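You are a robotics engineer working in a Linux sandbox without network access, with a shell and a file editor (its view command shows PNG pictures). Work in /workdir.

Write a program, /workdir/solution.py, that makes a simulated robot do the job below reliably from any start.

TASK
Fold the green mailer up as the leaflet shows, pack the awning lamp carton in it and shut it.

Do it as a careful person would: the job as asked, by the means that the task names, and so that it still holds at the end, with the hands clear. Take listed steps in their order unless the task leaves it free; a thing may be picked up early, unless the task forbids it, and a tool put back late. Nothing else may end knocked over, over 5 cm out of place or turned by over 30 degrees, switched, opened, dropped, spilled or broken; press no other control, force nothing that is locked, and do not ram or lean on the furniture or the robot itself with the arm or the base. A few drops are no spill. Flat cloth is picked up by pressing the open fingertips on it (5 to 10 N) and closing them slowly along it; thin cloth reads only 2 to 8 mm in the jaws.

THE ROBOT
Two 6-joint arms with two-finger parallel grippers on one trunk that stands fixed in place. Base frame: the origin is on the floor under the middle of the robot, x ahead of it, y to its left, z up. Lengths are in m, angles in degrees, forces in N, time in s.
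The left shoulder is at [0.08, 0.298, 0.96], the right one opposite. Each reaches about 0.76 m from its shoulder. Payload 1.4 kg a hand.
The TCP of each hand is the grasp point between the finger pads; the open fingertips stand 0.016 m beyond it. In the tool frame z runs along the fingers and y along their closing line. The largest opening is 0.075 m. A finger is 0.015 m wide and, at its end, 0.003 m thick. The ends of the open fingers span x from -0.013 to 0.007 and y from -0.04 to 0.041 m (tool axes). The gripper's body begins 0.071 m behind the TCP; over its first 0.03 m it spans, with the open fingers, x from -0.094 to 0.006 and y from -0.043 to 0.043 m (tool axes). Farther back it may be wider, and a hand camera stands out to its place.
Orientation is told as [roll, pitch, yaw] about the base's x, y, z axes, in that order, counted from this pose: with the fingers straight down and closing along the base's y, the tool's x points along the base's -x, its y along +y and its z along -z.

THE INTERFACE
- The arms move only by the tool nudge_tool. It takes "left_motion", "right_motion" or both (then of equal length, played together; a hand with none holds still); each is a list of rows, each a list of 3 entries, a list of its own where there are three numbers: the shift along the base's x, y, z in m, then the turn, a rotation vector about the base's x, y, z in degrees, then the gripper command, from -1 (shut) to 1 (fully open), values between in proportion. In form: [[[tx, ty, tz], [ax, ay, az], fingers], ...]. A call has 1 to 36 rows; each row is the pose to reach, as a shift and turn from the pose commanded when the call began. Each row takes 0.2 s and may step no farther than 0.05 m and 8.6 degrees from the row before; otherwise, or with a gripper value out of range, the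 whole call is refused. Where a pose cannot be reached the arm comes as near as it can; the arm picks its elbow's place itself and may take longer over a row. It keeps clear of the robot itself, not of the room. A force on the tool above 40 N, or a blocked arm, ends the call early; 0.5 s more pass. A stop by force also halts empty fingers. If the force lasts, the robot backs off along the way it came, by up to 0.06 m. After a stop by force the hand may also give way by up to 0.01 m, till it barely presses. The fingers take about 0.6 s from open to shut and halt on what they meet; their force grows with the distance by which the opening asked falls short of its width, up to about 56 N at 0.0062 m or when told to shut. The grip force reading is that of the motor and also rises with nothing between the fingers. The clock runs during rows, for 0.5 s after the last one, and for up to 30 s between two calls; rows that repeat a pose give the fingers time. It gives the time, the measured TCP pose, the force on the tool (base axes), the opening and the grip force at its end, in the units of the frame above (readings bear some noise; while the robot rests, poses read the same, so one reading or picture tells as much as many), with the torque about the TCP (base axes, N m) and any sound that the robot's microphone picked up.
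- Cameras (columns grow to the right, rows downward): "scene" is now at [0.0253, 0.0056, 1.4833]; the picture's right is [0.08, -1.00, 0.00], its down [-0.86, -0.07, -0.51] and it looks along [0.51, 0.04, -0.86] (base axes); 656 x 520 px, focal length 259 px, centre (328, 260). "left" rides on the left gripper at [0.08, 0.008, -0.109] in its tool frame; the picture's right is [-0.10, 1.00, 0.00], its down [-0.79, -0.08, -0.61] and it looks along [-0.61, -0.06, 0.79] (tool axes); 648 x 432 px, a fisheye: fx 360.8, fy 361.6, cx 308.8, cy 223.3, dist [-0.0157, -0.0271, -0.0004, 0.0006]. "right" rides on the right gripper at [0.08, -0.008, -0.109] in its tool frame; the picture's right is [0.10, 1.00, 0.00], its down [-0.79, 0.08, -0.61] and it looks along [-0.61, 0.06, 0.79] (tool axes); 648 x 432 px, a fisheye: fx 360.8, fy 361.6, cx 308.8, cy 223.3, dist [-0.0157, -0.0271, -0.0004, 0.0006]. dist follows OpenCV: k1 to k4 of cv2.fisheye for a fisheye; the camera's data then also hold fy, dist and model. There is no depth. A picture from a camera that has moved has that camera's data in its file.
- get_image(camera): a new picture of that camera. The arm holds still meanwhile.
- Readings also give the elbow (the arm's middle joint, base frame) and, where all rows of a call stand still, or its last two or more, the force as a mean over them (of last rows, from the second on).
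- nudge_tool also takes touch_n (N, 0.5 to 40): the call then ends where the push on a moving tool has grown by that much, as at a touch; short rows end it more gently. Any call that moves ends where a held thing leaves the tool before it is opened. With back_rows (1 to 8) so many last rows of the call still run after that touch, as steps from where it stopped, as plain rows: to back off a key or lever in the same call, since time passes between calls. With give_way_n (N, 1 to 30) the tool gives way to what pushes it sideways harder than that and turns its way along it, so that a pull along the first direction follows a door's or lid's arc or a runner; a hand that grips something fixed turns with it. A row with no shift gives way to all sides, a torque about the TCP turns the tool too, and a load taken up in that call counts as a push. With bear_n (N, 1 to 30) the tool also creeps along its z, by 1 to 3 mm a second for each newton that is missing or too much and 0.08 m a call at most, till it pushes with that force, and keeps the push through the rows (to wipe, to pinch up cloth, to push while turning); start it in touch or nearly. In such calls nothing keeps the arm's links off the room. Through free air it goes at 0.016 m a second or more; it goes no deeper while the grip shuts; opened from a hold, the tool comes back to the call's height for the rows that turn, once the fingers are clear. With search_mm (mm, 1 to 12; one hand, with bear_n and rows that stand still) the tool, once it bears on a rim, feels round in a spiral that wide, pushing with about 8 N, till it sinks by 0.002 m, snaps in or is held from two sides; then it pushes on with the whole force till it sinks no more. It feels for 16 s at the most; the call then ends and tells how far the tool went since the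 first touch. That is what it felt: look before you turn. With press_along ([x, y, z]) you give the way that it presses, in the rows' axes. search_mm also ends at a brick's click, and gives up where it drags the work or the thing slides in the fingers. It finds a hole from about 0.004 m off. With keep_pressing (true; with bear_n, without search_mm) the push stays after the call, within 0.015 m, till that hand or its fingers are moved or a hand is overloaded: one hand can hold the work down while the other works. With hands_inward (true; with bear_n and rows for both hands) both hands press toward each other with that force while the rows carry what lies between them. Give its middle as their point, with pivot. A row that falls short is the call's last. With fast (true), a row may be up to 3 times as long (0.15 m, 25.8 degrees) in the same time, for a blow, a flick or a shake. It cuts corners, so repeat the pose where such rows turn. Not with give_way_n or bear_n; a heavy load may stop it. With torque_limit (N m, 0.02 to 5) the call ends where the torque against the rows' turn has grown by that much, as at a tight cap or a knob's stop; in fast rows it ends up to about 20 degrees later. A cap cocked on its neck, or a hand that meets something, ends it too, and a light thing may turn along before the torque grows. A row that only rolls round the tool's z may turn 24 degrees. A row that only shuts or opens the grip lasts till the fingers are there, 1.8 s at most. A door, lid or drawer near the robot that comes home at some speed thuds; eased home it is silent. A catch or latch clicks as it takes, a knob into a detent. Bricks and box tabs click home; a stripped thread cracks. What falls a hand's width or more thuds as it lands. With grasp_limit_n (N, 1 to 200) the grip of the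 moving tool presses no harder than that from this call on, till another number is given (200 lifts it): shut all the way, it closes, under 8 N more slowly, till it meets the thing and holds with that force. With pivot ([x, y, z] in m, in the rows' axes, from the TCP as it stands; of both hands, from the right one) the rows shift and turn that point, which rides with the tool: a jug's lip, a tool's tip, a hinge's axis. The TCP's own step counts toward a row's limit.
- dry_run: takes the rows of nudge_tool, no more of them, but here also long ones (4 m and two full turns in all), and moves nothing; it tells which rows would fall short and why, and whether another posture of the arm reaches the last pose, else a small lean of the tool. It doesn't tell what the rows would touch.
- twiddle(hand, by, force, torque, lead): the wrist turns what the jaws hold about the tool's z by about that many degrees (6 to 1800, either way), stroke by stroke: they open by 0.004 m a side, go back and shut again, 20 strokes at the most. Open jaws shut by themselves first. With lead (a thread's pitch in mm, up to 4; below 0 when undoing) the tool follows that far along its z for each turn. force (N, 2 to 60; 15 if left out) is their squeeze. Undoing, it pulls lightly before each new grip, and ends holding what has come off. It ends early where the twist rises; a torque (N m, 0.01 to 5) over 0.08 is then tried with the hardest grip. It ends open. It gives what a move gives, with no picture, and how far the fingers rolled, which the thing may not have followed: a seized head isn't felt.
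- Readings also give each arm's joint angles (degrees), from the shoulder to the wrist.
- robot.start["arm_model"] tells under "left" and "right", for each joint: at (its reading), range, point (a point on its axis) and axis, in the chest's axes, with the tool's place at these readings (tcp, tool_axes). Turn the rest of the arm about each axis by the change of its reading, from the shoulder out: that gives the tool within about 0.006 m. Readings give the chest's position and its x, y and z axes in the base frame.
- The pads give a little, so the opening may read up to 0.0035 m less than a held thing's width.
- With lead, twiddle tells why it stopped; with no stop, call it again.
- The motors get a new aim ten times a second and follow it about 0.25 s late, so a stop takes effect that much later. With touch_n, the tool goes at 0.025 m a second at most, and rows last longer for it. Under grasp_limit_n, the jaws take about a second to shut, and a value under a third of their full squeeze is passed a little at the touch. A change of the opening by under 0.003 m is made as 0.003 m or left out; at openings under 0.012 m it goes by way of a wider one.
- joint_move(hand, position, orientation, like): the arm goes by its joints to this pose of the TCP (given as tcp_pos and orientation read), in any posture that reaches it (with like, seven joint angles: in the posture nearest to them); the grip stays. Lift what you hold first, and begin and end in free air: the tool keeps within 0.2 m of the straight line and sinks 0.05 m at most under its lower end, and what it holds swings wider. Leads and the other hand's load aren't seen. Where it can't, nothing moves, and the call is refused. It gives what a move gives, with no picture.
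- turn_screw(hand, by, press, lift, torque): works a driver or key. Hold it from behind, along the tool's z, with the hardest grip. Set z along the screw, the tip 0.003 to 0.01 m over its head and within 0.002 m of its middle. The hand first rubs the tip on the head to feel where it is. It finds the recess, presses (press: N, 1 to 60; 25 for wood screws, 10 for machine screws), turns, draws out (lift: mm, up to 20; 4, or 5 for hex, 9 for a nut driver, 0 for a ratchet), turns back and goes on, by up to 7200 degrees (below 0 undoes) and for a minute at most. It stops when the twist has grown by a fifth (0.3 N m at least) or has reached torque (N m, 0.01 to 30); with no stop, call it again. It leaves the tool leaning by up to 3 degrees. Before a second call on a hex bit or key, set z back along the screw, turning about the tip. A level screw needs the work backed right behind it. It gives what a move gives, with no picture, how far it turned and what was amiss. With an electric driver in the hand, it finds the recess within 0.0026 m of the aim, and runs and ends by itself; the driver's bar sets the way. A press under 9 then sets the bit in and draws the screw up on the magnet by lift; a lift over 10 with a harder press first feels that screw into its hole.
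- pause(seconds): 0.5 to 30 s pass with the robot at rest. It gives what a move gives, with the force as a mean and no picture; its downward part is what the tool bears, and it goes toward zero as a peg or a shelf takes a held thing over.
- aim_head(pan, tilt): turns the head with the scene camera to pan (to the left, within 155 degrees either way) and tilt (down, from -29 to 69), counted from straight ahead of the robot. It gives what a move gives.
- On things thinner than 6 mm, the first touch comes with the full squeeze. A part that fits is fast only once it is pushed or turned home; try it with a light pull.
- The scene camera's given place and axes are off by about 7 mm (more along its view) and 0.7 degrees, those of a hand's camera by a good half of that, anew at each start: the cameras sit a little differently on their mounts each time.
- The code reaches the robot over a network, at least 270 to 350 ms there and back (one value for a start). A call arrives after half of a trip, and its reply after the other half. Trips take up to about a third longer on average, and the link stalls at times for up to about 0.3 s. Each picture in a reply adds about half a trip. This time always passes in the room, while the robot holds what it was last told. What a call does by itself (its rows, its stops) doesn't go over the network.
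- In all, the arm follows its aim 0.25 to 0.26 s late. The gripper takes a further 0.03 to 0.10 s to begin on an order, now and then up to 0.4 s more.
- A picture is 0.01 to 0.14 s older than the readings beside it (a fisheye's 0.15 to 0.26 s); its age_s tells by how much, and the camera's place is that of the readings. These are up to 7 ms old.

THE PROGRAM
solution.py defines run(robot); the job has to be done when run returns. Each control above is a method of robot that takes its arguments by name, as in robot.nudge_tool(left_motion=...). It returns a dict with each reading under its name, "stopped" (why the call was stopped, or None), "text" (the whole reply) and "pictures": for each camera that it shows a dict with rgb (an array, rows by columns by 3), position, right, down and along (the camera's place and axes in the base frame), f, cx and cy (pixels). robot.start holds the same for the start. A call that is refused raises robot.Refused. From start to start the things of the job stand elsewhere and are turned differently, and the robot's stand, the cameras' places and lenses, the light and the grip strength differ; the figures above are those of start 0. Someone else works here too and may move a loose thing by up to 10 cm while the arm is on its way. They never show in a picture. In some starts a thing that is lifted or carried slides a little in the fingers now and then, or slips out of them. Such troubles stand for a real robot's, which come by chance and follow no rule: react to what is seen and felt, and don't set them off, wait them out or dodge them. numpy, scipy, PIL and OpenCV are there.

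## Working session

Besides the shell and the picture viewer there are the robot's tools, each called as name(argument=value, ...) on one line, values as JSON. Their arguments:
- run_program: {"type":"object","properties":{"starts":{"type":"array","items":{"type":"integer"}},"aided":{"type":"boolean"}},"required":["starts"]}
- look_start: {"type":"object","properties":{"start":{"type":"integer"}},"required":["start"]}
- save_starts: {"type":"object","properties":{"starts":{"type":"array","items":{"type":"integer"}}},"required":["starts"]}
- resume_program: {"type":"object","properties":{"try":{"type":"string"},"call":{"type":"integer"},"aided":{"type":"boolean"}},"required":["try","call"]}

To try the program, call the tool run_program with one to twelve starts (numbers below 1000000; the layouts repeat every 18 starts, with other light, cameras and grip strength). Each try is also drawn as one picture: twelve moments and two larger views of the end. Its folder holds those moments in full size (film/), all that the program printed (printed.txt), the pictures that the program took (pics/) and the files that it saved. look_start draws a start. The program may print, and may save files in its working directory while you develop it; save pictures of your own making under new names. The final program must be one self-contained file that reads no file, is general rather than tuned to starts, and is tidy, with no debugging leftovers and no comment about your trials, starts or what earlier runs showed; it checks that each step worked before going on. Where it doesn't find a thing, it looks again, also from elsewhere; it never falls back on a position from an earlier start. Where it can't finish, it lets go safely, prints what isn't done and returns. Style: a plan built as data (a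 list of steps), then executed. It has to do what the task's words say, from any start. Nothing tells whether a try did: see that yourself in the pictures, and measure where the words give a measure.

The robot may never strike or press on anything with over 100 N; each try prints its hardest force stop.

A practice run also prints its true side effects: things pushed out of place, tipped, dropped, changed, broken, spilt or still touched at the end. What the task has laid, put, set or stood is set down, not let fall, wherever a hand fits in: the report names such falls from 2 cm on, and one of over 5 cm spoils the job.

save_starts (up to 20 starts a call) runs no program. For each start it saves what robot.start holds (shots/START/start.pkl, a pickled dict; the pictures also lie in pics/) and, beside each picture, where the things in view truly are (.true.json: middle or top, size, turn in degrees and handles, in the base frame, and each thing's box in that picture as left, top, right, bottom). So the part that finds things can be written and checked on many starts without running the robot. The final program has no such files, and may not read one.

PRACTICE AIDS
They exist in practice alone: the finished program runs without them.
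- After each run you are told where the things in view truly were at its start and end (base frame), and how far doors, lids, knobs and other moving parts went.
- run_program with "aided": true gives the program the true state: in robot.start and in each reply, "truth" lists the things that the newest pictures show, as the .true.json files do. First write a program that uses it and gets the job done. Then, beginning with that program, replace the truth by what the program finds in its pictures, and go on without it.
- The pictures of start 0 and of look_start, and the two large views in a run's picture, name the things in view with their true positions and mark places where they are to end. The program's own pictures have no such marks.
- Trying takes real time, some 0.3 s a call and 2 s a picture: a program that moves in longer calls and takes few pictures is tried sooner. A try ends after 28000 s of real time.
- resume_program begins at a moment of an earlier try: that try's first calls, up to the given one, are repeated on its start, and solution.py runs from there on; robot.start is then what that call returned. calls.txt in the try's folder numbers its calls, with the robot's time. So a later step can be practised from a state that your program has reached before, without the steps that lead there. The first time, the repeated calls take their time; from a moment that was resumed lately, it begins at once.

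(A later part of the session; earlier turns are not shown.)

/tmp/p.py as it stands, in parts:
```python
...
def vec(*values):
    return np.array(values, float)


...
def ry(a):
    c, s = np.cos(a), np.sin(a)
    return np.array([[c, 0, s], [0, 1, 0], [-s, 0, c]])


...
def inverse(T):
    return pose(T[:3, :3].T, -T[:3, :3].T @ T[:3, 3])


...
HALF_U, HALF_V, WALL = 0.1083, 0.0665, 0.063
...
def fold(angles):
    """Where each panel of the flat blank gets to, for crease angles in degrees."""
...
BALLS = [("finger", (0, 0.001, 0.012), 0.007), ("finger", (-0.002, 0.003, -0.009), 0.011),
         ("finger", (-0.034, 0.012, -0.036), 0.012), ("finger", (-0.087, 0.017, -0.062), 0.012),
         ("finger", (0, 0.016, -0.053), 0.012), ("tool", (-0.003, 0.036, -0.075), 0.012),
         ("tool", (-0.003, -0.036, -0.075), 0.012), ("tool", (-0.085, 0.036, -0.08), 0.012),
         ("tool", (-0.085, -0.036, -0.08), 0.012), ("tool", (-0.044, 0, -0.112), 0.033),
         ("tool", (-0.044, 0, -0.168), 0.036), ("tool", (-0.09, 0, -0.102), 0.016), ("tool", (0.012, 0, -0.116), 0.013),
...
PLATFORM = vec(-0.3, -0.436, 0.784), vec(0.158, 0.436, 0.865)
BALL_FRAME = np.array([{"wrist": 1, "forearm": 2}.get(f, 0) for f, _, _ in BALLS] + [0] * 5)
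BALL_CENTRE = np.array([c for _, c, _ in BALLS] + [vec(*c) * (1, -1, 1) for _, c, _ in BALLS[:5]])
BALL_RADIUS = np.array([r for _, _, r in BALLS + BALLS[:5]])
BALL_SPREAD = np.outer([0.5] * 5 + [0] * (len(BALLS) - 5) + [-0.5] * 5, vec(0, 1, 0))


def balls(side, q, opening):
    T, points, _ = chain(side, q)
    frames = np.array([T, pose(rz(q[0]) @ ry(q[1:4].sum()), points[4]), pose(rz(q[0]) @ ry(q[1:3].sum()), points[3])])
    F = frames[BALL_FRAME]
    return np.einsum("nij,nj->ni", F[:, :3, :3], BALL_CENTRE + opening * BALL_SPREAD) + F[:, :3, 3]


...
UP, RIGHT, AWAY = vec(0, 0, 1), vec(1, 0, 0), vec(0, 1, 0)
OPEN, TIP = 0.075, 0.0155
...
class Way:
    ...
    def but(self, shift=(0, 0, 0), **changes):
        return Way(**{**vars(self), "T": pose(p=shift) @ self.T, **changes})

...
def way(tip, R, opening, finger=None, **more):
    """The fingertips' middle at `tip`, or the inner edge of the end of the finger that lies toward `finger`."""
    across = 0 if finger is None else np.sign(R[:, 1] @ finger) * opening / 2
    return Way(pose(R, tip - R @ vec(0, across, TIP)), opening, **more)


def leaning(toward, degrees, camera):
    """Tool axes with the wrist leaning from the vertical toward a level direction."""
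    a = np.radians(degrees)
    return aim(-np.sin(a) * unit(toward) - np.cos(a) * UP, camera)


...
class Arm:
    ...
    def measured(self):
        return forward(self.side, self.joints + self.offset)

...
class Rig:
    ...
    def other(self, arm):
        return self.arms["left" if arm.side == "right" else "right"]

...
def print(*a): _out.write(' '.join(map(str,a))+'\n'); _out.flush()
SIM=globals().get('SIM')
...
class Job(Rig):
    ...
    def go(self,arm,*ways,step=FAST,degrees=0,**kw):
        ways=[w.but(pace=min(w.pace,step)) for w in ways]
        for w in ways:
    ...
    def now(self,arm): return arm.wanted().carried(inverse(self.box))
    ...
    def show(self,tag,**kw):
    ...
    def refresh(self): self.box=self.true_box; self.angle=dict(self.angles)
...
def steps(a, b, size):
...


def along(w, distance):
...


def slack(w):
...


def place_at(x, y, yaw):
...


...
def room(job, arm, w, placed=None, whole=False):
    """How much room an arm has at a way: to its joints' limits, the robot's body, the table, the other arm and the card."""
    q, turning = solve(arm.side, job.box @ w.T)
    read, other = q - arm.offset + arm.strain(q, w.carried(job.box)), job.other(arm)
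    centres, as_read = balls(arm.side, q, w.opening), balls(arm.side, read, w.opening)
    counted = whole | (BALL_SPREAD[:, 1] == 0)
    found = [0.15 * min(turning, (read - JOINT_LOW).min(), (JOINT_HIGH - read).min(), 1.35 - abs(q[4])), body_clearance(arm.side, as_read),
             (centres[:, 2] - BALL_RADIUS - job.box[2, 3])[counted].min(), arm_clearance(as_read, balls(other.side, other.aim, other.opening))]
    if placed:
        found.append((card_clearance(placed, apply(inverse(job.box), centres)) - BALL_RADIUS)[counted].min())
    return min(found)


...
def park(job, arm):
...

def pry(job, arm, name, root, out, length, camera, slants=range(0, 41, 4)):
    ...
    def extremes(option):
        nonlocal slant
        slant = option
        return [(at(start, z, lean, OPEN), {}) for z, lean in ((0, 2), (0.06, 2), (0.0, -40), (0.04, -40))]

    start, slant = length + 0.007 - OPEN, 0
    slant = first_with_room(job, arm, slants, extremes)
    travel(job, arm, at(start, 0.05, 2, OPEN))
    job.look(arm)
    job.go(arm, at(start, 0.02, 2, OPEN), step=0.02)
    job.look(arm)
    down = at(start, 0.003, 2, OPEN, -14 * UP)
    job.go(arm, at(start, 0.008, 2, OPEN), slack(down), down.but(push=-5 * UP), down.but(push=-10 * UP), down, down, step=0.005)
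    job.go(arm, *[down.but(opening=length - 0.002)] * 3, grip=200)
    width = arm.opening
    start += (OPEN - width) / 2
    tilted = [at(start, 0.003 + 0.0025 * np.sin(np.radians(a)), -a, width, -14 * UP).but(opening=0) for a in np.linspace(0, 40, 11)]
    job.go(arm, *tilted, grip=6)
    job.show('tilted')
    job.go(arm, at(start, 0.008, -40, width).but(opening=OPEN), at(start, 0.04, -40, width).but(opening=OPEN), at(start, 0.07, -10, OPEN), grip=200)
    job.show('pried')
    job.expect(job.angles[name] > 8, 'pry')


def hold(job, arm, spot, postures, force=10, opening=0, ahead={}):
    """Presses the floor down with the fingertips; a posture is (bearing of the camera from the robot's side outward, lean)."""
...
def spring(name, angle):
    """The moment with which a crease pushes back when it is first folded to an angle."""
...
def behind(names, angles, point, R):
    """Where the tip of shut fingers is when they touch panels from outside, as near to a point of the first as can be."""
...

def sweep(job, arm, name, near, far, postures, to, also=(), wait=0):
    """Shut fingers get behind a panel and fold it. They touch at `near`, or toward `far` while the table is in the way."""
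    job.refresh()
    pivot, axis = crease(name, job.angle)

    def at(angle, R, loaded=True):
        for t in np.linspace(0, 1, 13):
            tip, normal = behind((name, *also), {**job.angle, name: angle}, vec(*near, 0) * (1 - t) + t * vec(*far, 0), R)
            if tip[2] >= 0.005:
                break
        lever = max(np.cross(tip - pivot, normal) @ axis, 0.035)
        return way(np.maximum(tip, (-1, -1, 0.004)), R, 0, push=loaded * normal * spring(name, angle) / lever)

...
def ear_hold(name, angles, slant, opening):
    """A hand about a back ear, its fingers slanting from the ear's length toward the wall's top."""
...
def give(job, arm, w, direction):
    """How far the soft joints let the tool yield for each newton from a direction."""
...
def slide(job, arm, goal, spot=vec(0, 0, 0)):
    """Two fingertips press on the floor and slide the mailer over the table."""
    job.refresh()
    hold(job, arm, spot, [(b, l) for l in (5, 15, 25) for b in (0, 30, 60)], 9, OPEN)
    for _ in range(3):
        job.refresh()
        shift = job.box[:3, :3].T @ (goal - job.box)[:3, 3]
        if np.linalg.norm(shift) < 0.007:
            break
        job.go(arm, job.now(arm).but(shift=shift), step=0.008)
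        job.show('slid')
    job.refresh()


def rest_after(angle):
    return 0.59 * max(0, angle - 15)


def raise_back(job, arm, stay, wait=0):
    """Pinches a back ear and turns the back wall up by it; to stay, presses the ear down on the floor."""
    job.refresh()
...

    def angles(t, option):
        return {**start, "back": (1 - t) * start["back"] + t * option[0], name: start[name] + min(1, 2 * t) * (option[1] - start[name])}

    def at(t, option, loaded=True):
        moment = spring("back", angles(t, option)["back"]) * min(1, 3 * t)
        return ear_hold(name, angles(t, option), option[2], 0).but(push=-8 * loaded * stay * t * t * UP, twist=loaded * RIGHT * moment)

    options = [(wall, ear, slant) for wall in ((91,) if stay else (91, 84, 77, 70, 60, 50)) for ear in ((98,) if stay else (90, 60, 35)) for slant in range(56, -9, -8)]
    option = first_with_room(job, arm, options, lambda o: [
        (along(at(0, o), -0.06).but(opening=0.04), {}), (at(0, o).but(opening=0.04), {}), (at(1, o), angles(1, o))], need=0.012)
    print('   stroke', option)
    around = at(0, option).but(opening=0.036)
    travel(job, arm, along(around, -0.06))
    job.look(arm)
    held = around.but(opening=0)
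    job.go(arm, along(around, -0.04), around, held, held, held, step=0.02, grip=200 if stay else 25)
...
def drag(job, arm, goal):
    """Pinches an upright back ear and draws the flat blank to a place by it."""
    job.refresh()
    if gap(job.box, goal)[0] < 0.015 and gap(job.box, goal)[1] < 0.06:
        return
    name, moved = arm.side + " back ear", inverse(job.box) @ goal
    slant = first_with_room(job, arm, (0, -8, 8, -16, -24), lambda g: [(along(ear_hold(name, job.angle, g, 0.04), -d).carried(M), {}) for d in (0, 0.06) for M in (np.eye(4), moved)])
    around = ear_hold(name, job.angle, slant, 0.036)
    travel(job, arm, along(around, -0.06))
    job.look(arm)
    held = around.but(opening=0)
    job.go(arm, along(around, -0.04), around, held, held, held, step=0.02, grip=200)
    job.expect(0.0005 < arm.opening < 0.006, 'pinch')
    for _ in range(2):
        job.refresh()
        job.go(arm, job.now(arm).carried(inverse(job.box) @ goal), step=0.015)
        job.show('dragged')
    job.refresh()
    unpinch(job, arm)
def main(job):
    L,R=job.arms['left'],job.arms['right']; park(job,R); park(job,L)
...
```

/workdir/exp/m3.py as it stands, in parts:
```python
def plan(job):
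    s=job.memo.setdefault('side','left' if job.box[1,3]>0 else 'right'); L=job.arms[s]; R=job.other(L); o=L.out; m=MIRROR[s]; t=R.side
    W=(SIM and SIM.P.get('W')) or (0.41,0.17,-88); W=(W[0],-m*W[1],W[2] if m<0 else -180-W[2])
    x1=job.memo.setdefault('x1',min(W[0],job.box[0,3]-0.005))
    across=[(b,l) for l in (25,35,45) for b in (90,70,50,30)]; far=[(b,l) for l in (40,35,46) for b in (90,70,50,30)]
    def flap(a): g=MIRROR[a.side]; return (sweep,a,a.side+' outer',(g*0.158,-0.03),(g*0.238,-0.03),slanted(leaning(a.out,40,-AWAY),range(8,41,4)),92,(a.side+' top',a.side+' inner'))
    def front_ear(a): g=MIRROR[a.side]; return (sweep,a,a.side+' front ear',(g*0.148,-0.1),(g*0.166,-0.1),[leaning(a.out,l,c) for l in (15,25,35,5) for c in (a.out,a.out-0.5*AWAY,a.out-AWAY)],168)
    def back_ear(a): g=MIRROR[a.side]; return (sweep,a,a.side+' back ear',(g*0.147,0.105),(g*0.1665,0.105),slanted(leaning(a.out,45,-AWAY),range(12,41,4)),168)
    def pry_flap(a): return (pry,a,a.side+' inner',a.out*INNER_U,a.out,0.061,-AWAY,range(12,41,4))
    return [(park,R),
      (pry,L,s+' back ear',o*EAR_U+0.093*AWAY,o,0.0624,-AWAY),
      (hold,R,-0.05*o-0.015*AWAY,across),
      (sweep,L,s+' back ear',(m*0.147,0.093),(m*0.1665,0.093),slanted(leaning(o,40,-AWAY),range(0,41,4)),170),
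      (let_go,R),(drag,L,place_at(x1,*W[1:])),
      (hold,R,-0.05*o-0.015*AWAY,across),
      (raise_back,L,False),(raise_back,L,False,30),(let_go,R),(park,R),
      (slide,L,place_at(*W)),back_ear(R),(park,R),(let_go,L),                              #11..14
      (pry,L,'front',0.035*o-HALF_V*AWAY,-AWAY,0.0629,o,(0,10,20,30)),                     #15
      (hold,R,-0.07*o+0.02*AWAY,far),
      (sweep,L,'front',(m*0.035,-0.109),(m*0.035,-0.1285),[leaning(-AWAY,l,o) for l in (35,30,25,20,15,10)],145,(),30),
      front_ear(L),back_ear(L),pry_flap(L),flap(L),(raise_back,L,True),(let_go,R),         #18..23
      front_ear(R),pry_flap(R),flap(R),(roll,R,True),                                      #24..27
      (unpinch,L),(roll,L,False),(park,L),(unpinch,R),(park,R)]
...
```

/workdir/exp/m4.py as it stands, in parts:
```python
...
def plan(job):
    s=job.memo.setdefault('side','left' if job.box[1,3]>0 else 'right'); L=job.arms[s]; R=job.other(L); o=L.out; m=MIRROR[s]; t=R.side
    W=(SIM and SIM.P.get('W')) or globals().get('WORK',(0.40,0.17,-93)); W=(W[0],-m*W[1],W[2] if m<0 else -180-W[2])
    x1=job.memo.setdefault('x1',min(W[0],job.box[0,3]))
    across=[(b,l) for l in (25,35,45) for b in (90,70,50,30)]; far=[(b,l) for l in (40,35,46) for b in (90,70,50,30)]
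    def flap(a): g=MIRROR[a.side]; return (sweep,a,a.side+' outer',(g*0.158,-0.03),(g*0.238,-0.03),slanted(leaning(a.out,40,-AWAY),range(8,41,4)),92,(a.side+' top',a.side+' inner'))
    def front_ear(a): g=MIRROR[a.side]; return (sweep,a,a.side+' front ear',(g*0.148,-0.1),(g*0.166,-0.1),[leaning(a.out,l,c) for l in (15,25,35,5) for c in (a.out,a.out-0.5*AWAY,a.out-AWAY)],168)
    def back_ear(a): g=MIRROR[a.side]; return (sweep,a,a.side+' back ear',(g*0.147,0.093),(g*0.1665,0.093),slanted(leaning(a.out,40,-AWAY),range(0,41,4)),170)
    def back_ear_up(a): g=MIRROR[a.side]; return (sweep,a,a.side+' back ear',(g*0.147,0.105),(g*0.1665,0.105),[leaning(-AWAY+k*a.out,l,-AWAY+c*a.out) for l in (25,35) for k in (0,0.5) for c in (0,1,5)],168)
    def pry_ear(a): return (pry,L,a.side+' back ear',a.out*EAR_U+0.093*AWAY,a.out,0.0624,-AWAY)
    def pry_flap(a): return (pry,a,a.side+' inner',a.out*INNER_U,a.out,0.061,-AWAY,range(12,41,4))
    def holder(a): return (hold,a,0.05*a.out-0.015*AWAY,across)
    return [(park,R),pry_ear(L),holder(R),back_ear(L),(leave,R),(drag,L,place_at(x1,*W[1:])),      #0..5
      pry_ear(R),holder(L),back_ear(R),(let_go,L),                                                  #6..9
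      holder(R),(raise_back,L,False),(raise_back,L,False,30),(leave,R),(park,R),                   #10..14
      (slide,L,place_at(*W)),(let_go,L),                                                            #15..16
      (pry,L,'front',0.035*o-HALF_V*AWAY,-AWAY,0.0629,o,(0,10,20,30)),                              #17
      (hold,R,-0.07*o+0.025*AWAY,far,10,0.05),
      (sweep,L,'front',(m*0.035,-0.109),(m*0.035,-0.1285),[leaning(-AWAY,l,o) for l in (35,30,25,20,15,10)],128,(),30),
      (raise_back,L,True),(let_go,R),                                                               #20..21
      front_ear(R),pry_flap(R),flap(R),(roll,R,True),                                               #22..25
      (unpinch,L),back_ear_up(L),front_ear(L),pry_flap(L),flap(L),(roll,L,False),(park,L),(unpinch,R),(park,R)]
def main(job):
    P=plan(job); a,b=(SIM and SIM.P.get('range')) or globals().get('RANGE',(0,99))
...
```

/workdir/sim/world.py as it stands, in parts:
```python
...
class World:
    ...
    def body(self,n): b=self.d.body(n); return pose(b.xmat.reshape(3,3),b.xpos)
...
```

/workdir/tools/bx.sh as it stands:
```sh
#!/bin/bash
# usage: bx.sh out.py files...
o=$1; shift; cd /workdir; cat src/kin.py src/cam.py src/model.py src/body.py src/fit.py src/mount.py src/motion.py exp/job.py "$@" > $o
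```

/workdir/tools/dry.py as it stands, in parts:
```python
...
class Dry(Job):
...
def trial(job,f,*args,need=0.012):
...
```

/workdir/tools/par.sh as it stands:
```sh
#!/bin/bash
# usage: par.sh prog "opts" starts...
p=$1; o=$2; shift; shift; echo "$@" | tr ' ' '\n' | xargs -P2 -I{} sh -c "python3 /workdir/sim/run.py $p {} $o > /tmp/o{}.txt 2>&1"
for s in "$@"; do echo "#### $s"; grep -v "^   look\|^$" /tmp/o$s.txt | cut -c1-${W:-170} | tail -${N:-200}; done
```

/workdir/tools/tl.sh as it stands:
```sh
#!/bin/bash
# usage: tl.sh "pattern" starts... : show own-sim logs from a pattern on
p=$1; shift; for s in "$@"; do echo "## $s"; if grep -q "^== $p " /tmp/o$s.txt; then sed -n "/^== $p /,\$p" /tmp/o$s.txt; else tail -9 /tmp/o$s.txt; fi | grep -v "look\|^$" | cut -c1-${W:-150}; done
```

```bash
cd /workdir && cat > /tmp/t3.py <<'E'
exec(open('/workdir/tools/dry.py').read())
def at(J,u0,a,R):
    tip,n=behind(('front',),{**J.angle,'front':a},vec(u0,-0.115 if a>40 else -0.1285,0),R); return way(np.maximum(tip,(-1,-1,.004)),R,0,push=n*spring('front',a)/0.047)
for W in ((.40,.17,-93),(.41,.13,-90),(.40,.21,-97)):
 print(W)
 for u0,uh in ((0,.07),(.02,.07),(.04,.07),(.02,.05),(.04,.05)):
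    J=Dry(W,{'back':40,'left back ear':80,'right back ear':92,'front':16}); A=J.arms['left']; O=J.other(A)
    h=trial(J,hold,O,uh*O.out+0.015*AWAY,[(b_,40) for b_ in (90,70,50)]); row=[]
    for a in (16,45,70,95,128):
        r=[(round(1000*room(J,A,at(J,u0,a,leaning(-AWAY,l,A.out)@ry(-np.radians(s))),fold({**J.angle,'front':a}))),l,s) for l in ((30,35) if a<20 else (20,25,30,35,45)) for s in (0,10,20,30,40)]
        row.append(str(max(r)))
    print(u0,uh,h,' '.join(row))
E
python3 /tmp/t3.py
```

```text
(0.4, 0.17, -93)
0 0.07 (23, 1) (17, 30, 0) (52, 20, 10) (53, 20, 20) (50, 25, 20) (52, 25, 30)
0.02 0.07 (23, 1) (16, 30, 0) (46, 25, 10) (42, 35, 10) (35, 30, 30) (36, 35, 30)
0.04 0.07 (23, 1) (15, 30, 0) (49, 20, 20) (30, 35, 10) (20, 45, 0) (22, 35, 40)
0.02 0.05 (20, 2) (16, 30, 0) (32, 20, 20) (28, 25, 30) (16, 45, 10) (23, 35, 40)
0.04 0.05 (20, 2) (15, 30, 0) (31, 20, 30) (23, 30, 30) (12, 45, 20) (12, 45, 40)
(0.41, 0.13, -90)
0 0.07 (23, 1) (24, 30, 20) (59, 25, 10) (53, 25, 20) (50, 35, 20) (50, 35, 30)
0.02 0.07 (23, 1) (24, 30, 20) (56, 25, 20) (41, 35, 10) (35, 45, 20) (36, 45, 30)
0.04 0.07 (23, 1) (25, 30, 10) (52, 25, 20) (33, 45, 10) (20, 45, 40) (26, 45, 40)
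0.02 0.05 (20, 2) (24, 30, 20) (38, 35, 20) (26, 35, 30) (16, 45, 20) (26, 45, 40)
0.04 0.05 (20, 2) (25, 30, 10) (32, 30, 30) (26, 45, 20) (11, 45, 20) (12, 45, 40)
(0.4, 0.21, -97)
0 0.07 (23, 1) (1, 30, 0) (42, 20, 0) (48, 20, 10) (47, 25, 20) (52, 25, 30)
0.02 0.07 (23, 1) (14, 30, 0) (38, 20, 10) (43, 20, 20) (39, 25, 30) (38, 30, 30)
0.04 0.07 (23, 1) (11, 30, 0) (40, 20, 10) (29, 20, 30) (19, 30, 30) (23, 35, 40)
0.02 0.05 (20, 2) (14, 30, 0) (24, 20, 20) (26, 25, 30) (21, 35, 40) (22, 35, 40)
0.04 0.05 (20, 2) (11, 30, 0) (22, 20, 30) (24, 25, 30) (7, 35, 40) (11, 45, 40)
```

```bash
cd /workdir && python3 - <<'E'
s=open('exp/steps.py').read()
s=s.replace("def sweep(job, arm, name, near, far, postures, to, also=(), wait=0):","def sweep(job, arm, name, near, far, postures, to, also=(), wait=0, slant=0):")
s=s.replace("""    def at(angle, R, loaded=True):
        for t in np.linspace(0, 1, 13):""","""    def at(angle, R, loaded=True):
        R = R @ ry(-np.radians(slant) * (angle - start) / (to - start))
        for t in np.linspace(0, 1, 13):""")
open('exp/steps.py','w').write(s)
E
cat > /tmp/e.py <<'E'
def main(job):
    L,R=job.arms['left'],job.arms['right']; park(job,R); park(job,L)
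    hold(job,R,0.07*RIGHT+0.01*AWAY,[(b,l) for l in (40,35,46) for b in (90,70,50,30)])
    u=SIM.P['var']
    sweep(job,L,'front',(u,-0.113),(u,-0.1285),[leaning(-AWAY,l,L.out) for l in (35,30,25,20,15,10)],130,(),30,38)
E
tools/bx.sh /tmp/p.py exp/steps.py /tmp/e.py; for v in 0.025 0.04; do tools/par.sh /tmp/p.py "film=0 st=1 place=[0.40,0.17,-93] var=$v" 13 7 9 0 | grep -v "holds\|started\|^sim\|look\|of 12" | cut -c1-130; done
```

```text
#### 13
   option 3 of 6 0.014
   settle 2.1 mm 5.1 + 1.2 N
[10] swept 28s @405,172,-95 l[28,-48,40]w0 r[70,9,7]w0 front=124
[12] left 61s @417,171,-97 l[26,-129,131]w0 r[69,0,7]w0 front=62
#### 7
   option 3 of 6 0.014
   settle 2.6 mm 5.1 + 1.4 N
[10] swept 29s @410,173,-97 l[29,-47,43]w0 r[69,9,7]w0 front=122
[12] left 63s @418,172,-98 l[30,-128,134]w0 r[69,4,7]w0 front=61
#### 9
   option 3 of 6 0.014
[9] swept 26s @406,173,-96 l[28,-48,41]w0 r[68,9,7]w0 front=123
[11] left 59s @418,172,-98 l[30,-128,133]w0 r[68,1,7]w0 front=64
#### 0
   option 3 of 6 0.014
[9] swept 26s @404,172,-94 l[30,-47,41]w0 r[69,9,7]w0 front=124
[11] left 59s @416,171,-97 l[26,-127,132]w0 r[69,2,7]w0 front=61
#### 13
   option 3 of 6 0.011
   TEXT 9 left hand out of reach, approached as far as the arm can: rows 6 (the arm would meet the other arm)
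[9] FAILED stopped 24s @402,171,-94 l[44,-93,43]w0 r[70,10,7]w0 front=64
#### 7
   option 3 of 6 0.013
   settle 2.8 mm 5.1 + 1.6 N
[10] swept 28s @407,172,-96 l[44,-45,43]w0 r[69,9,7]w0 front=125
[12] left 61s @414,171,-95 l[39,-124,134]w0 r[69,4,7]w0 front=63
#### 9
   option 4 of 6 0.011
   TEXT 8 left hand out of reach, approached as far as the arm can: rows 12 (the arm would meet the other arm)
[8] FAILED stopped 21s @400,170,-93 l[38,-138,5]w0 r[69,10,7]w0 
#### 0
   option 3 of 6 0.013
[9] swept 25s @404,172,-94 l[44,-46,41]w0 r[69,9,7]w0 front=125
[11] left 58s @412,171,-95 l[37,-125,132]w0 r[68,2,7]w0 front=62
```

```bash
cd /workdir && python3 - <<'E'
s=open('exp/steps.py').read()
s=s.replace("""        job.show('slid')
    job.refresh()
""","""        job.show('slid')
    job.refresh()
    relax(job, arm)


def relax(job, arm):
    \"\"\"Takes the sideways strain out of an arm.\"\"\"
    here = job.now(arm)
    job.go(arm, here.but(shift=(inverse(job.box) @ arm.measured() - here.T)[:3, 3] * (0.8, 0.8, 0)), step=0.01)
""")
s=s.replace("""        job.show('dragged')
    job.refresh()
""","""        job.show('dragged')
    job.refresh()
    relax(job, arm)
""")
open('exp/steps.py','w').write(s)
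s=open('exp/m4.py').read()
s=s.replace("(hold,R,-0.07*o+0.025*AWAY,far,10,0.05)","(hold,R,-0.07*o+0.01*AWAY,far)")
s=s.replace("(m*0.035,-0.109),(m*0.035,-0.1285),[leaning(-AWAY,l,o) for l in (35,30,25,20,15,10)],128,(),30)","(-m*0.025,-0.113),(-m*0.025,-0.1285),[leaning(-AWAY,l,o) for l in (35,30,25,20,15,10)],132,(),30,38)")
s=s.replace("(leave,R),(park,R),   ","(let_go,R),(park,R),   ").replace("(0.40,0.17,-93)","(0.40,0.17,-91)")
open('exp/m4.py','w').write(s)
E
tools/bx.sh /tmp/p.py exp/steps.py exp/m4.py && time tools/par.sh /tmp/p.py "film=0" 13 7 >/dev/null; tools/tl.sh 15 13; tools/tl.sh 19 7
```

```text
## 13
== 15 slide left 
[64] holds 183s @308,175,-92 l[0,-1,4]w75 
[65] slid 186s @331,177,-93 l[0,2,4]w75 
[66] slid 189s @399,169,-92 l[0,8,4]w75 
== 16 let_go left 
== 17 pry left front
   option 1 of 4 0.016
[75] tilted 206s @398,170,-92 l[-35,-90,24]w59 front=41
[76] pried 209s @399,169,-92 l[-35,-104,78]w75 front=15
== 18 hold right 
   option 8 of 12 0.01
[79] holds 217s @399,170,-92 l[-35,-104,78]w75 r[70,9,7]w0 
== 19 sweep left front
   option 3 of 6 0.018
[82] started 224s @400,170,-92 l[27,-123,11]w0 r[69,9,7]w0 front=22
   settle 2.3 mm 5.2 + 1.4 N
[84] swept 229s @403,171,-93 l[28,-46,39]w0 r[69,8,7]w0 front=127
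[86] left 262s @414,171,-95 l[23,-126,132]w0 r[68,1,8]w0 front=64
== 20 raise_back left 
   option 2 of 9 -0.001
   stroke (91, 98, 40)
[89] pinched 271s @414,171,-95 l[-112,67,44]w2 r[68,1,8]w0 
[90] stands 274s @417,175,-92 l[-101,41,34]w2 r[69,-4,8]w0 back=79 LBE=97
== 21 let_go right 
== 22 sweep right right front ear
[94] started 283s @418,172,-92 l[-101,36,27]w2 r[150,-89,27]w0 front=69 back=85 RFE=9
[95] swept 288s @416,172,-93 l[-101,34,22]w2 r[70,-72,38]w0 front=56 back=88 RFE=163
[96] left 291s @415,172,-93 l[-100,33,21]w2 r[136,-42,151]w0 front=63 RFE=86
== 23 pry right right inner
   option 7 of 8 0.006
   TEXT 101 stopped in row 9 (right hand): force 13 N, lag 0.084
[101] FAILED stopped 302s @413,171,-93 l[-100,32,18]w2 r[211,1,6]w75 
sim 302 real 38 {'k': 1.32, 'mu_f': 0.96, 'mu_c': 0.57, 'sett': 0.57}
## 7
== 19 sweep left front
   option 2 of 6 0.018
[83] started 225s @403,167,-87 l[27,-121,13]w0 r[69,11,7]w0 front=24
   settle 2.1 mm 5.2 + 1.6 N
[85] swept 230s @409,169,-89 l[29,-44,41]w0 r[69,10,8]w0 front=127
[87] left 264s @415,169,-90 l[24,-125,134]w0 r[68,4,8]w0 front=64
== 20 raise_back left 
   option 3 of 9 -0.003
   stroke (91, 98, 32)
   travel spare 0.0 [np.float64(0.075), np.float64(0.002)]
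[90] pinched 271s @415,170,-89 l[-106,76,46]w2 r[68,4,8]w0 
[91] stands 274s @418,171,-86 l[-102,40,37]w2 r[68,-2,8]w0 back=78 LBE=96
== 21 let_go right 
== 22 sweep right right front ear
[95] started 283s @419,171,-86 l[-102,36,31]w2 r[151,-89,29]w0 front=68 back=83 lid=-1 RFE=9
[96] swept 288s @414,173,-88 l[-100,34,27]w2 r[76,-67,36]w0 front=62 back=86 RFE=161
[97] left 291s @411,173,-89 l[-100,33,26]w2 r[144,-32,148]w0 LBE=98 RFE=84
== 23 pry right right inner
   option 7 of 8 0.004
   TEXT 102 stopped in row 12 (right hand): force 14 N, lag 0.084
[102] FAILED stopped 303s @443,156,-73 tilt(1, 1) l[-111,25,19]w1 r[200,-33,8]w75 back=92 LBE=82
sim 303 real 36 {'k': 1.18, 'mu_f': 0.97, 'mu_c': 0.57, 'sett': 0.57}
real	0m38.693s
user	1m14.584s
sys	0m0.179s
```

```bash
cd /workdir && python3 - <<'E'
s=open('exp/steps.py').read()
s=s.replace("for wall in ((91,) if stay else (91, 84, 77, 70, 60, 50)) for ear in ((98,) if stay else (90, 60, 35))","for wall in (91, 84, 77, 70, 60, 50) for ear in ((95,) if stay else (90, 60, 35))")
open('exp/steps.py','w').write(s)
s=open('exp/m4.py').read()
s=s.replace("def pry_flap(a): return (pry,a,","def pry_flap(a): return (pry,L,")
a=s.index("    return [(park,R)"); b=s.index("def main")
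s=s[:a]+"""    return [(park,R),pry_ear(L),holder(R),back_ear(L),(leave,R),(drag,L,place_at(x1,*W[1:])),      #0..5
      pry_flap(L),pry_flap(R),pry_ear(R),holder(L),back_ear(R),(let_go,L),                          #6..11
      holder(R),(raise_back,L,False),(raise_back,L,False,30),(leave,R),                             #12..15
      (slide,L,place_at(*W)),(let_go,L),                                                            #16..17
      (pry,L,'front',0.035*o-HALF_V*AWAY,-AWAY,0.0629,o,(0,10,20,30)),                              #18
      (hold,R,-0.07*o+0.01*AWAY,far),
      (sweep,L,'front',(-m*0.025,-0.113),(-m*0.025,-0.1285),[leaning(-AWAY,l,o) for l in (35,30,25,20,15,10)],132,(),30,38),
      (raise_back,L,True),(let_go,R),                                                               #21..22
      front_ear(R),flap(R),(roll,R,True),                                                           #23..25
      (unpinch,L),back_ear_up(L),front_ear(L),flap(L),(roll,L,False),(park,L),(unpinch,R),(park,R)]
"""+s[b:]
open('exp/m4.py','w').write(s)
E
tools/bx.sh /tmp/p.py exp/steps.py exp/m4.py && time tools/par.sh /tmp/p.py "film=0" 13 7 >/dev/null; grep -h "option\|spare" /tmp/o13.txt | head -5 | tr '\n' ';'; tools/tl.sh 21 13; tools/tl.sh 21 7
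```

```text
   option 1 of 8 0.018;## 13
[23] dragged 54s @305,179,-92 l[-104,96,36]w2 
[24] dragged 55s @308,169,-90 l[-104,96,36]w2 
[26] let go 58s @307,172,-91 l[-108,96,113]w30 
== 6 pry left left inner
   option 1 of 8 0.018
   TEXT 31 left hand out of reach, approached as far as the arm can: rows 8 (left: the arm would meet the robot's body)
[31] FAILED stopped 65s @307,172,-91 l[-208,-1,4]w75 
sim 65 real 5 {'k': 1.32, 'mu_f': 0.96, 'mu_c': 0.57, 'sett': 0.57}
## 7
== 21 raise_back left 
   option 40 of 54 0.018
   stroke (60, 95, 24)
[106] pinched 302s @416,171,-90 l[-107,76,45]w2 r[68,4,8]w0 
[107] stands 305s @422,171,-89 l[-102,47,41]w2 r[67,-2,8]w0 back=61 LBE=95
== 22 let_go right 
== 23 sweep right right front ear
[111] started 314s @435,170,-89 tilt(1, 2) l[-100,14,26]w1 r[151,-105,29]w0 back=90 lid=-0
[112] swept 319s @466,160,-77 tilt(2, 3) l[-113,5,24]w1 r[24,-135,34]w0 LBE=82 LO=-3
[113] left 322s @472,158,-75 tilt(2, 3) l[-115,4,24]w1 r[99,-128,148]w0 
== 24 sweep right right outer
   option 1 of 9 0.017
[116] started 331s @492,165,-67 tilt(5, 6) l[-123,2,25]w2 r[217,-45,11]w0 LBE=75 RT=9 RI=24
[117] swept 334s @491,174,-67 tilt(2, 4) l[-119,4,25]w2 r[119,-41,74]w0 RO=74 RT=49
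[118] left 337s @491,161,-67 tilt(3, 5) l[-122,3,25]w2 r[197,-55,97]w0 RO=35 RT=24 RI=14
== 25 roll right 
   option 4 of 7 0.012
[121] over 344s @499,162,-61 tilt(1, 3) l[-129,5,22]w2 r[97,-35,76]w52 LBE=68 RO=62 RT=74 RI=41
[122] half 346s @499,162,-61 tilt(2, 3) l[-128,5,22]w2 r[101,-33,64]w39 RO=54 RI=45
[123] squeezed 349s @500,164,-62 tilt(2, 4) l[-127,4,24]w2 r[119,-31,51]w7 RO=14 RI=63
== 26 unpinch left 
[125] let go 352s @499,161,-62 l[-126,-8,109]w30 r[105,-35,36]w0 back=36 lid=-4 LBE=85 LO=0 RBE=93 RO=21 RT=77 RI=82
== 27 sweep left left back ear
[128] started 359s @499,160,-62 l[-96,74,58]w0 r[105,-35,35]w0 LBE=108
[129] swept 362s @500,160,-63 l[-71,93,35]w0 r[104,-35,35]w0 back=26 LBE=155
[130] left 364s @500,160,-63 l[-125,55,152]w0 r[104,-35,35]w0 back=36 LBE=88 RBE=96
== 28 sweep left left front ear
[133] started 374s @501,160,-63 l[-152,-90,28]w0 r[104,-35,35]w0 front=67 LFE=8 RO=24
[134] swept 380s @522,133,-62 l[-108,-80,36]w0 r[70,-48,25]w0 front=49 LFE=120 RBE=88 RO=30 RT=37 RI=40
[135] left 383s @528,122,-58 l[-189,-39,148]w0 r[55,-52,25]w0 front=64 LFE=69
== 29 sweep left left outer
[138] started 392s @547,106,-55 l[-226,-32,9]w0 r[28,-61,24]w0 LI=20
[139] swept 396s @594,50,-52 tilt(3, 4) l[-207,-27,53]w0 r[-49,-65,24]w0 LO=14 LT=10 LI=27
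[140] left 399s @594,49,-52 l[-293,-22,95]w0 r[-50,-64,24]w0 LO=0 LT=0 LI=18
== 30 roll left 
   option 0 of 7 -0.033
   travel spare 0.0 [np.float64(0.089), np.float64(-0.016)]
   TEXT 143 stopped in row 2 (left hand): force 39 N, lag 0.028
[143] FAILED stopped 402s @594,49,-52 l[-277,-31,19]w60 r[-50,-64,24]w0 
sim 402 real 36 {'k': 1.18, 'mu_f': 0.97, 'mu_c': 0.57, 'sett': 0.57}
real	0m36.500s
user	0m42.159s
sys	0m0.161s
```

```bash
cd /workdir && cat > /tmp/t3.py <<'E'
exec(open('/workdir/tools/dry.py').read())
for W in ((.40,.17,-91),(.42,.17,-95),(.42,.17,-87),(.41,.1,-90),(.41,.22,-90)):
 for lfe in (0,90):
    J=Dry(W,{'back':36,'left back ear':85,'right back ear':92,'front':70,'left front ear':lfe}); A=J.arms['left']; O=J.other(A)
    h=trial(J,hold,O,0.07*O.out+0.01*AWAY,[(b_,40) for b_ in (90,70,50)]); row=[]
    for ear in (110,95,80,65,50):
        a1={**J.angle,'back':91,'left back ear':ear}
        r=[(round(1000*min(room(J,A,ear_hold('left back ear',J.angle,g,0.04),fold(J.angle)),room(J,A,along(ear_hold('left back ear',J.angle,g,0.04),-.06),fold(J.angle)))),round(1000*room(J,A,ear_hold('left back ear',a1,g,0).but(push=-10*UP),fold(a1))),g) for g in range(16,65,4)]
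        row.append(str(max(r,key=lambda t:min(t[:2]))))
    print(W,lfe,' '.join(row))
E
python3 /tmp/t3.py
```

```text
(0.4, 0.17, -91) 0 (15, 4, 44) (15, 6, 44) (15, 9, 44) (36, 12, 40) (44, 11, 36)
(0.4, 0.17, -91) 90 (15, 4, 44) (15, 6, 44) (15, 14, 44) (15, 9, 44) (44, 11, 36)
(0.42, 0.17, -95) 0 (48, -5, 32) (42, 1, 36) (14, 4, 40) (14, 12, 40) (42, 11, 36)
(0.42, 0.17, -95) 90 (14, -5, 40) (42, 1, 36) (14, 11, 40) (14, 6, 40) (42, 11, 36)
(0.42, 0.17, -87) 0 (4, 4, 44) (4, 6, 44) (32, 4, 40) (32, 12, 40) (44, 11, 36)
(0.42, 0.17, -87) 90 (4, 4, 44) (4, 6, 44) (32, 11, 40) (32, 6, 40) (44, 11, 36)
(0.41, 0.1, -90) 0 (2, 4, 44) (2, 6, 44) (31, 4, 40) (31, 12, 40) (44, 11, 36)
(0.41, 0.1, -90) 90 (2, 4, 44) (2, 6, 44) (31, 11, 40) (31, 6, 40) (44, 11, 36)
(0.41, 0.22, -90) 0 (4, 4, 44) (4, 6, 44) (31, 4, 40) (31, 12, 40) (44, 11, 36)
(0.41, 0.22, -90) 90 (4, 4, 44) (4, 6, 44) (31, 11, 40) (31, 6, 40) (44, 11, 36)
```

```bash
cd /workdir && python3 - <<'E'
s=open('exp/steps.py').read()
s=s.replace("for wall in (91, 84, 77, 70, 60, 50) for ear in ((95,) if stay else (90, 60, 35)) for slant in range(56, -9, -8)]","for wall in ((91,) if stay else (91, 84, 77, 70, 60, 50)) for ear in ((80, 65) if stay else (90, 60, 35)) for slant in (range(48, 31, -4) if stay else range(56, -9, -8))]")
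s=s.replace("push=-8 * loaded * stay * t * t * UP","push=-10 * loaded * stay * t ** 6 * UP")
open('exp/steps.py','w').write(s)
s=open('exp/m4.py').read()
s=s.replace("      pry_flap(L),pry_flap(R),pry_ear(R),holder(L),back_ear(R),(let_go,L),                          #6..11","      pry_ear(R),holder(L),back_ear(R),(let_go,L),                          #6..9")
s=s.replace("(slide,L,place_at(*W)),(let_go,L),   ","(slide,L,place_at(*W)),(let_go,L),pry_flap(L),pry_flap(R),")
open('exp/m4.py','w').write(s)
E
tools/bx.sh /tmp/p.py exp/steps.py exp/m4.py && time tools/par.sh /tmp/p.py "film=0" 13 7 >/dev/null; tools/tl.sh 16 13; tools/tl.sh 21 7
```

```text
## 13
== 16 pry left left inner
   option 1 of 8 0.013
[75] tilted 205s @399,171,-92 l[-200,-3,21]w41 lid=-4 LT=4 LI=22
[76] pried 207s @400,170,-92 l[-215,0,78]w75 LBE=79 LT=-1 LI=10
== 17 pry left right inner
   option 2 of 8 0.013
   TEXT 82 stopped in row 1 (left hand): force 17 N, lag 0.079
[82] FAILED stopped 217s @400,170,-92 l[211,-1,4]w59 
sim 217 real 25 {'k': 1.32, 'mu_f': 0.96, 'mu_c': 0.57, 'sett': 0.57}
## 7
   option 2 of 8 0.018
[76] tilted 205s @399,169,-87 l[-201,-2,25]w57 LI=41
[77] pried 207s @400,167,-87 l[-215,-1,77]w75 LI=16
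== 17 pry left right inner
   option 2 of 8 0.019
   TEXT 82 stopped in row 9 (left hand): force 15 N, lag 0.080
[82] FAILED stopped 216s @400,167,-87 l[209,-1,4]w75 
sim 216 real 22 {'k': 1.18, 'mu_f': 0.97, 'mu_c': 0.57, 'sett': 0.57}
real	0m25.302s
user	0m47.616s
sys	0m0.204s
```

```bash
cd /workdir && python3 - <<'E'
s=open('src/body.py').read()
s=s.replace('''("finger", (0, 0.016, -0.053), 0.012), ("tool", (-0.003, 0.036''','''("finger", (0, 0.016, -0.053), 0.012), ("finger", (-0.06, 0.014, -0.05), 0.012),
         ("finger", (-0.016, 0.007, -0.02), 0.01), ("tool", (-0.003, 0.036''')
s=s.replace("[0] * 5)","[0] * 7)").replace("BALLS[:5]","BALLS[:7]").replace("[0.5] * 5 + [0] * (len(BALLS) - 5) + [-0.5] * 5","[0.5] * 7 + [0] * (len(BALLS) - 7) + [-0.5] * 7")
s=s.replace("\n\ndef balls(","WORKING = np.where(BALL_SPREAD[:, 1] == 0, 0, np.where(BALL_CENTRE[:, 2] < -0.03, 0.006, 1))\n\n\ndef balls(",1)
open('src/body.py','w').write(s)
s=open('exp/steps.py').read()
s=s.replace("    counted = whole | (BALL_SPREAD[:, 1] == 0)\n","    radius = BALL_RADIUS - (0 if whole else WORKING)\n")
s=s.replace("(centres[:, 2] - BALL_RADIUS - job.box[2, 3])[counted].min()","(centres[:, 2] - radius - job.box[2, 3]).min()").replace("centres)) - BALL_RADIUS)[counted].min())","centres)) - radius).min())")
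s=s.replace("""    down = at(start, 0.003, 2, OPEN, -14 * UP)
    job.go(arm, at(start, 0.008, 2, OPEN), slack(down), down.but(push=-5 * UP), down.but(push=-10 * UP), down, down, step=0.005)""","""    press = -min(14, 0.062 / give(job, arm, at(start, 0, 2, OPEN), UP)) * UP
    down = at(start, 0.003, 2, OPEN, press)
    job.go(arm, at(start, 0.008, 2, OPEN), *[down.but(push=f * press) for f in (0, 0.35, 0.7, 1, 1)], step=0.005)""")
s=s.replace("-a, width, -14 * UP)","-a, width, press)")
s=s.replace("return [(at(start, z, lean, OPEN), {}) for z, lean in ((0, 2), (0.06, 2), (0.0, -40), (0.04, -40))]","return [(at(start, z, lean, OPEN, -f * UP), {}) for z, lean, f in ((0, 2, 0), (0, 2, 11), (0.06, 2, 0), (0, -40, 11), (0.0, -40, 0), (0.04, -40, 0))]")
open('exp/steps.py','w').write(s)
E
grep -n "WORKING" src/body.py; tools/bx.sh /tmp/p.py exp/steps.py exp/m4.py && time tools/par.sh /tmp/p.py "film=0" 13 7 >/dev/null; tools/tl.sh 16 13; tools/tl.sh 21 7
```

```text
19:WORKING = np.where(BALL_SPREAD[:, 1] == 0, 0, np.where(BALL_CENTRE[:, 2] < -0.03, 0.006, 1))
## 13
== 16 pry left left inner
   option 4 of 8 0.012
[75] tilted 205s @398,171,-91 l[-200,-2,25]w57 LI=40
[76] pried 207s @397,176,-91 l[-209,1,79]w75 LI=14
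== 17 pry left right inner
   option 5 of 8 0.013
[83] tilted 220s @397,176,-91 l[198,-2,22]w56 RI=40
   TEXT 84 stopped in row 1 (left hand): force 14 N, lag 0.091
[84] FAILED stopped 221s @396,173,-91 l[206,-1,33]w75 RT=-3 RI=10
sim 221 real 24 {'k': 1.32, 'mu_f': 0.96, 'mu_c': 0.57, 'sett': 0.57}
## 7
   option 4 of 8 0.015
[76] tilted 204s @398,171,-87 l[-200,-2,25]w57 LI=40
[77] pried 207s @396,177,-87 l[-207,0,77]w75 LI=14
== 17 pry left right inner
   option 4 of 8 0.016
   TEXT 83 stopped in row 1 (left hand): force 13 N, lag 0.080
[83] FAILED stopped 217s @396,175,-87 l[210,-2,5]w59 
sim 217 real 22 {'k': 1.18, 'mu_f': 0.97, 'mu_c': 0.57, 'sett': 0.57}
real	0m24.970s
user	0m46.951s
sys	0m0.184s
```

```bash
cd /workdir && python3 - <<'E'
s=open('exp/steps.py').read()
s=s.replace("press = -min(14, 0.062 / give(job, arm, at(start, 0, 2, OPEN), UP)) * UP","press = -min(14, *(0.054 / give(job, arm, at(start, 0, a, OPEN), UP) for a in (2, -40))) * UP")
s=s.replace("job.go(arm, *tilted, grip=6)","job.go(arm, *tilted, grip=round(-0.45 * press[2], 1)); print('   press', press[2].round(1))")
s=s.replace("job.go(arm, at(start, 0.008, -40, width).but(opening=OPEN),","job.go(arm, at(start, 0.005, -40, width, 0.5 * press).but(opening=OPEN), at(start, 0.008, -40, width).but(opening=OPEN),")
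open('exp/steps.py','w').write(s)
E
tools/bx.sh /tmp/p.py exp/steps.py exp/m4.py && time tools/par.sh /tmp/p.py "film=0" 13 7 >/dev/null; tools/tl.sh 17 13; tools/tl.sh 21 7
```

```text
## 13
== 17 pry left right inner
   option 5 of 8 0.013
   press -7.5
[83] tilted 220s @397,177,-92 l[200,-1,26]w57 RT=3 RI=37
[84] pried 223s @395,169,-92 l[207,0,79]w75 RT=-0 RI=12
== 18 pry left front
   press -14.0
[91] tilted 237s @395,169,-92 l[-35,-91,24]w59 front=41
[92] pried 239s @400,168,-92 l[-36,-110,76]w75 front=15
== 19 hold right 
   option 8 of 12 -0.012
   travel spare 0.0 [np.float64(0.038), np.float64(-0.013)]
   TEXT 93 right hand out of reach, approached as far as the arm can: rows 16 (the arm would meet the other arm)
[93] FAILED stopped 243s @400,168,-92 l[-36,-110,76]w75 r[113,4,103]w75 
sim 243 real 27 {'k': 1.32, 'mu_f': 0.96, 'mu_c': 0.57, 'sett': 0.57}
## 7
== 21 raise_back left 
   option 9 of 10 -0.001
   stroke (91, 65, 32)
   travel spare 0.0 [np.float64(0.074), np.float64(0.004)]
[106] pinched 301s @413,174,-89 l[-106,76,47]w2 r[67,4,8]w0 
[107] stands 304s @421,175,-88 l[-120,38,34]w2 r[68,-6,8]w0 back=83 lid=-1 LBE=65
== 22 let_go right 
== 23 sweep right right front ear
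   option 3 of 12 0.021
[111] started 313s @414,173,-89 tilt(1, 2) l[-123,30,21]w2 r[163,-77,29]w0 front=68 back=91 RFE=19
[112] swept 318s @393,185,-99 tilt(2, 3) l[-115,26,18]w2 r[94,-38,33]w0 front=62 LBE=76 RO=-3
[113] left 321s @398,181,-96 tilt(2, 3) l[-118,26,17]w2 r[160,-1,146]w0 LBE=72
== 24 sweep right right outer
   option 1 of 9 0.018
[116] started 332s @405,184,-93 tilt(1, 3) l[-120,24,13]w2 r[217,-28,6]w0 RT=10 RI=21
   settle 4.2 mm 2.3 + 1.1 N
[118] swept 337s @396,198,-99 tilt(1, 3) l[-114,22,12]w2 r[136,-13,45]w0 front=56 LBE=78 RFE=69 RO=58 RT=5 RI=10
[119] left 340s @408,177,-90 tilt(1, 3) l[-123,24,12]w2 r[202,-52,100]w0 front=63 LBE=67 RFE=31 RBE=83 RO=14
== 25 roll right 
   option 3 of 7 0.014
[122] over 349s @476,161,-58 l[-145,38,11]w2 r[50,-98,62]w52 front=54 back=88 LBE=37 RBE=87 RO=23
[123] half 352s @485,165,-55 l[-147,39,11]w2 r[38,-121,41]w38 front=39 LBE=34
[124] squeezed 355s @499,161,-48 l[-151,45,11]w2 r[27,-126,24]w0 front=44 LBE=25
== 26 unpinch left 
[126] let go 358s @499,159,-50 l[-178,34,87]w30 r[30,-128,21]w0 back=37 lid=-5 LBE=45
== 27 sweep left left back ear
[129] started 367s @503,153,-49 l[-142,80,49]w0 r[23,-127,21]w0 LBE=59
[130] swept 371s @512,142,-50 l[-88,94,38]w0 r[9,-127,21]w0 back=14 LBE=128
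[131] left 374s @514,139,-51 l[-150,54,150]w0 r[8,-126,21]w0 back=26 LBE=66
== 28 sweep left left front ear
   option 6 of 12 0.007
[134] started 383s @521,138,-50 tilt(1, 1) l[-162,-103,15]w0 r[2,-131,21]w0 LFE=6
[135] swept 389s @595,127,-39 tilt(23, 26) l[-154,-115,29]w0 r[-88,-167,21]w0 LFE=2
[136] left 392s @595,127,-39 tilt(23, 26) l[-224,-73,147]w0 r[-87,-167,21]w0 
== 29 sweep left left outer
[139] started 402s @609,119,-38 tilt(22, 25) l[-219,-31,6]w0 r[-107,-168,21]w0 
[140] swept 405s @681,76,-30 tilt(28, 34) l[-210,-13,54]w0 r[-214,-151,21]w0 back=29 lid=-1 LO=10 LT=7 LI=21
[141] left 408s @680,75,-31 tilt(24, 27) l[-302,-6,96]w0 r[-211,-151,21]w0 back=26 LO=-0 LT=0 LI=14
== 30 roll left 
   option 6 of 7 -0.073
   travel spare 0.0 [np.float64(0.088), np.float64(-0.019)]
   TEXT 144 stopped in row 1 (left hand): force 49 N, lag 0.030
[144] FAILED stopped 412s @679,75,-31 tilt(23, 26) l[-284,-31,22]w60 r[-211,-150,21]w0 
sim 413 real 48 {'k': 1.18, 'mu_f': 0.97, 'mu_c': 0.57, 'sett': 0.57}
real	0m48.644s
user	1m15.831s
sys	0m0.175s
```

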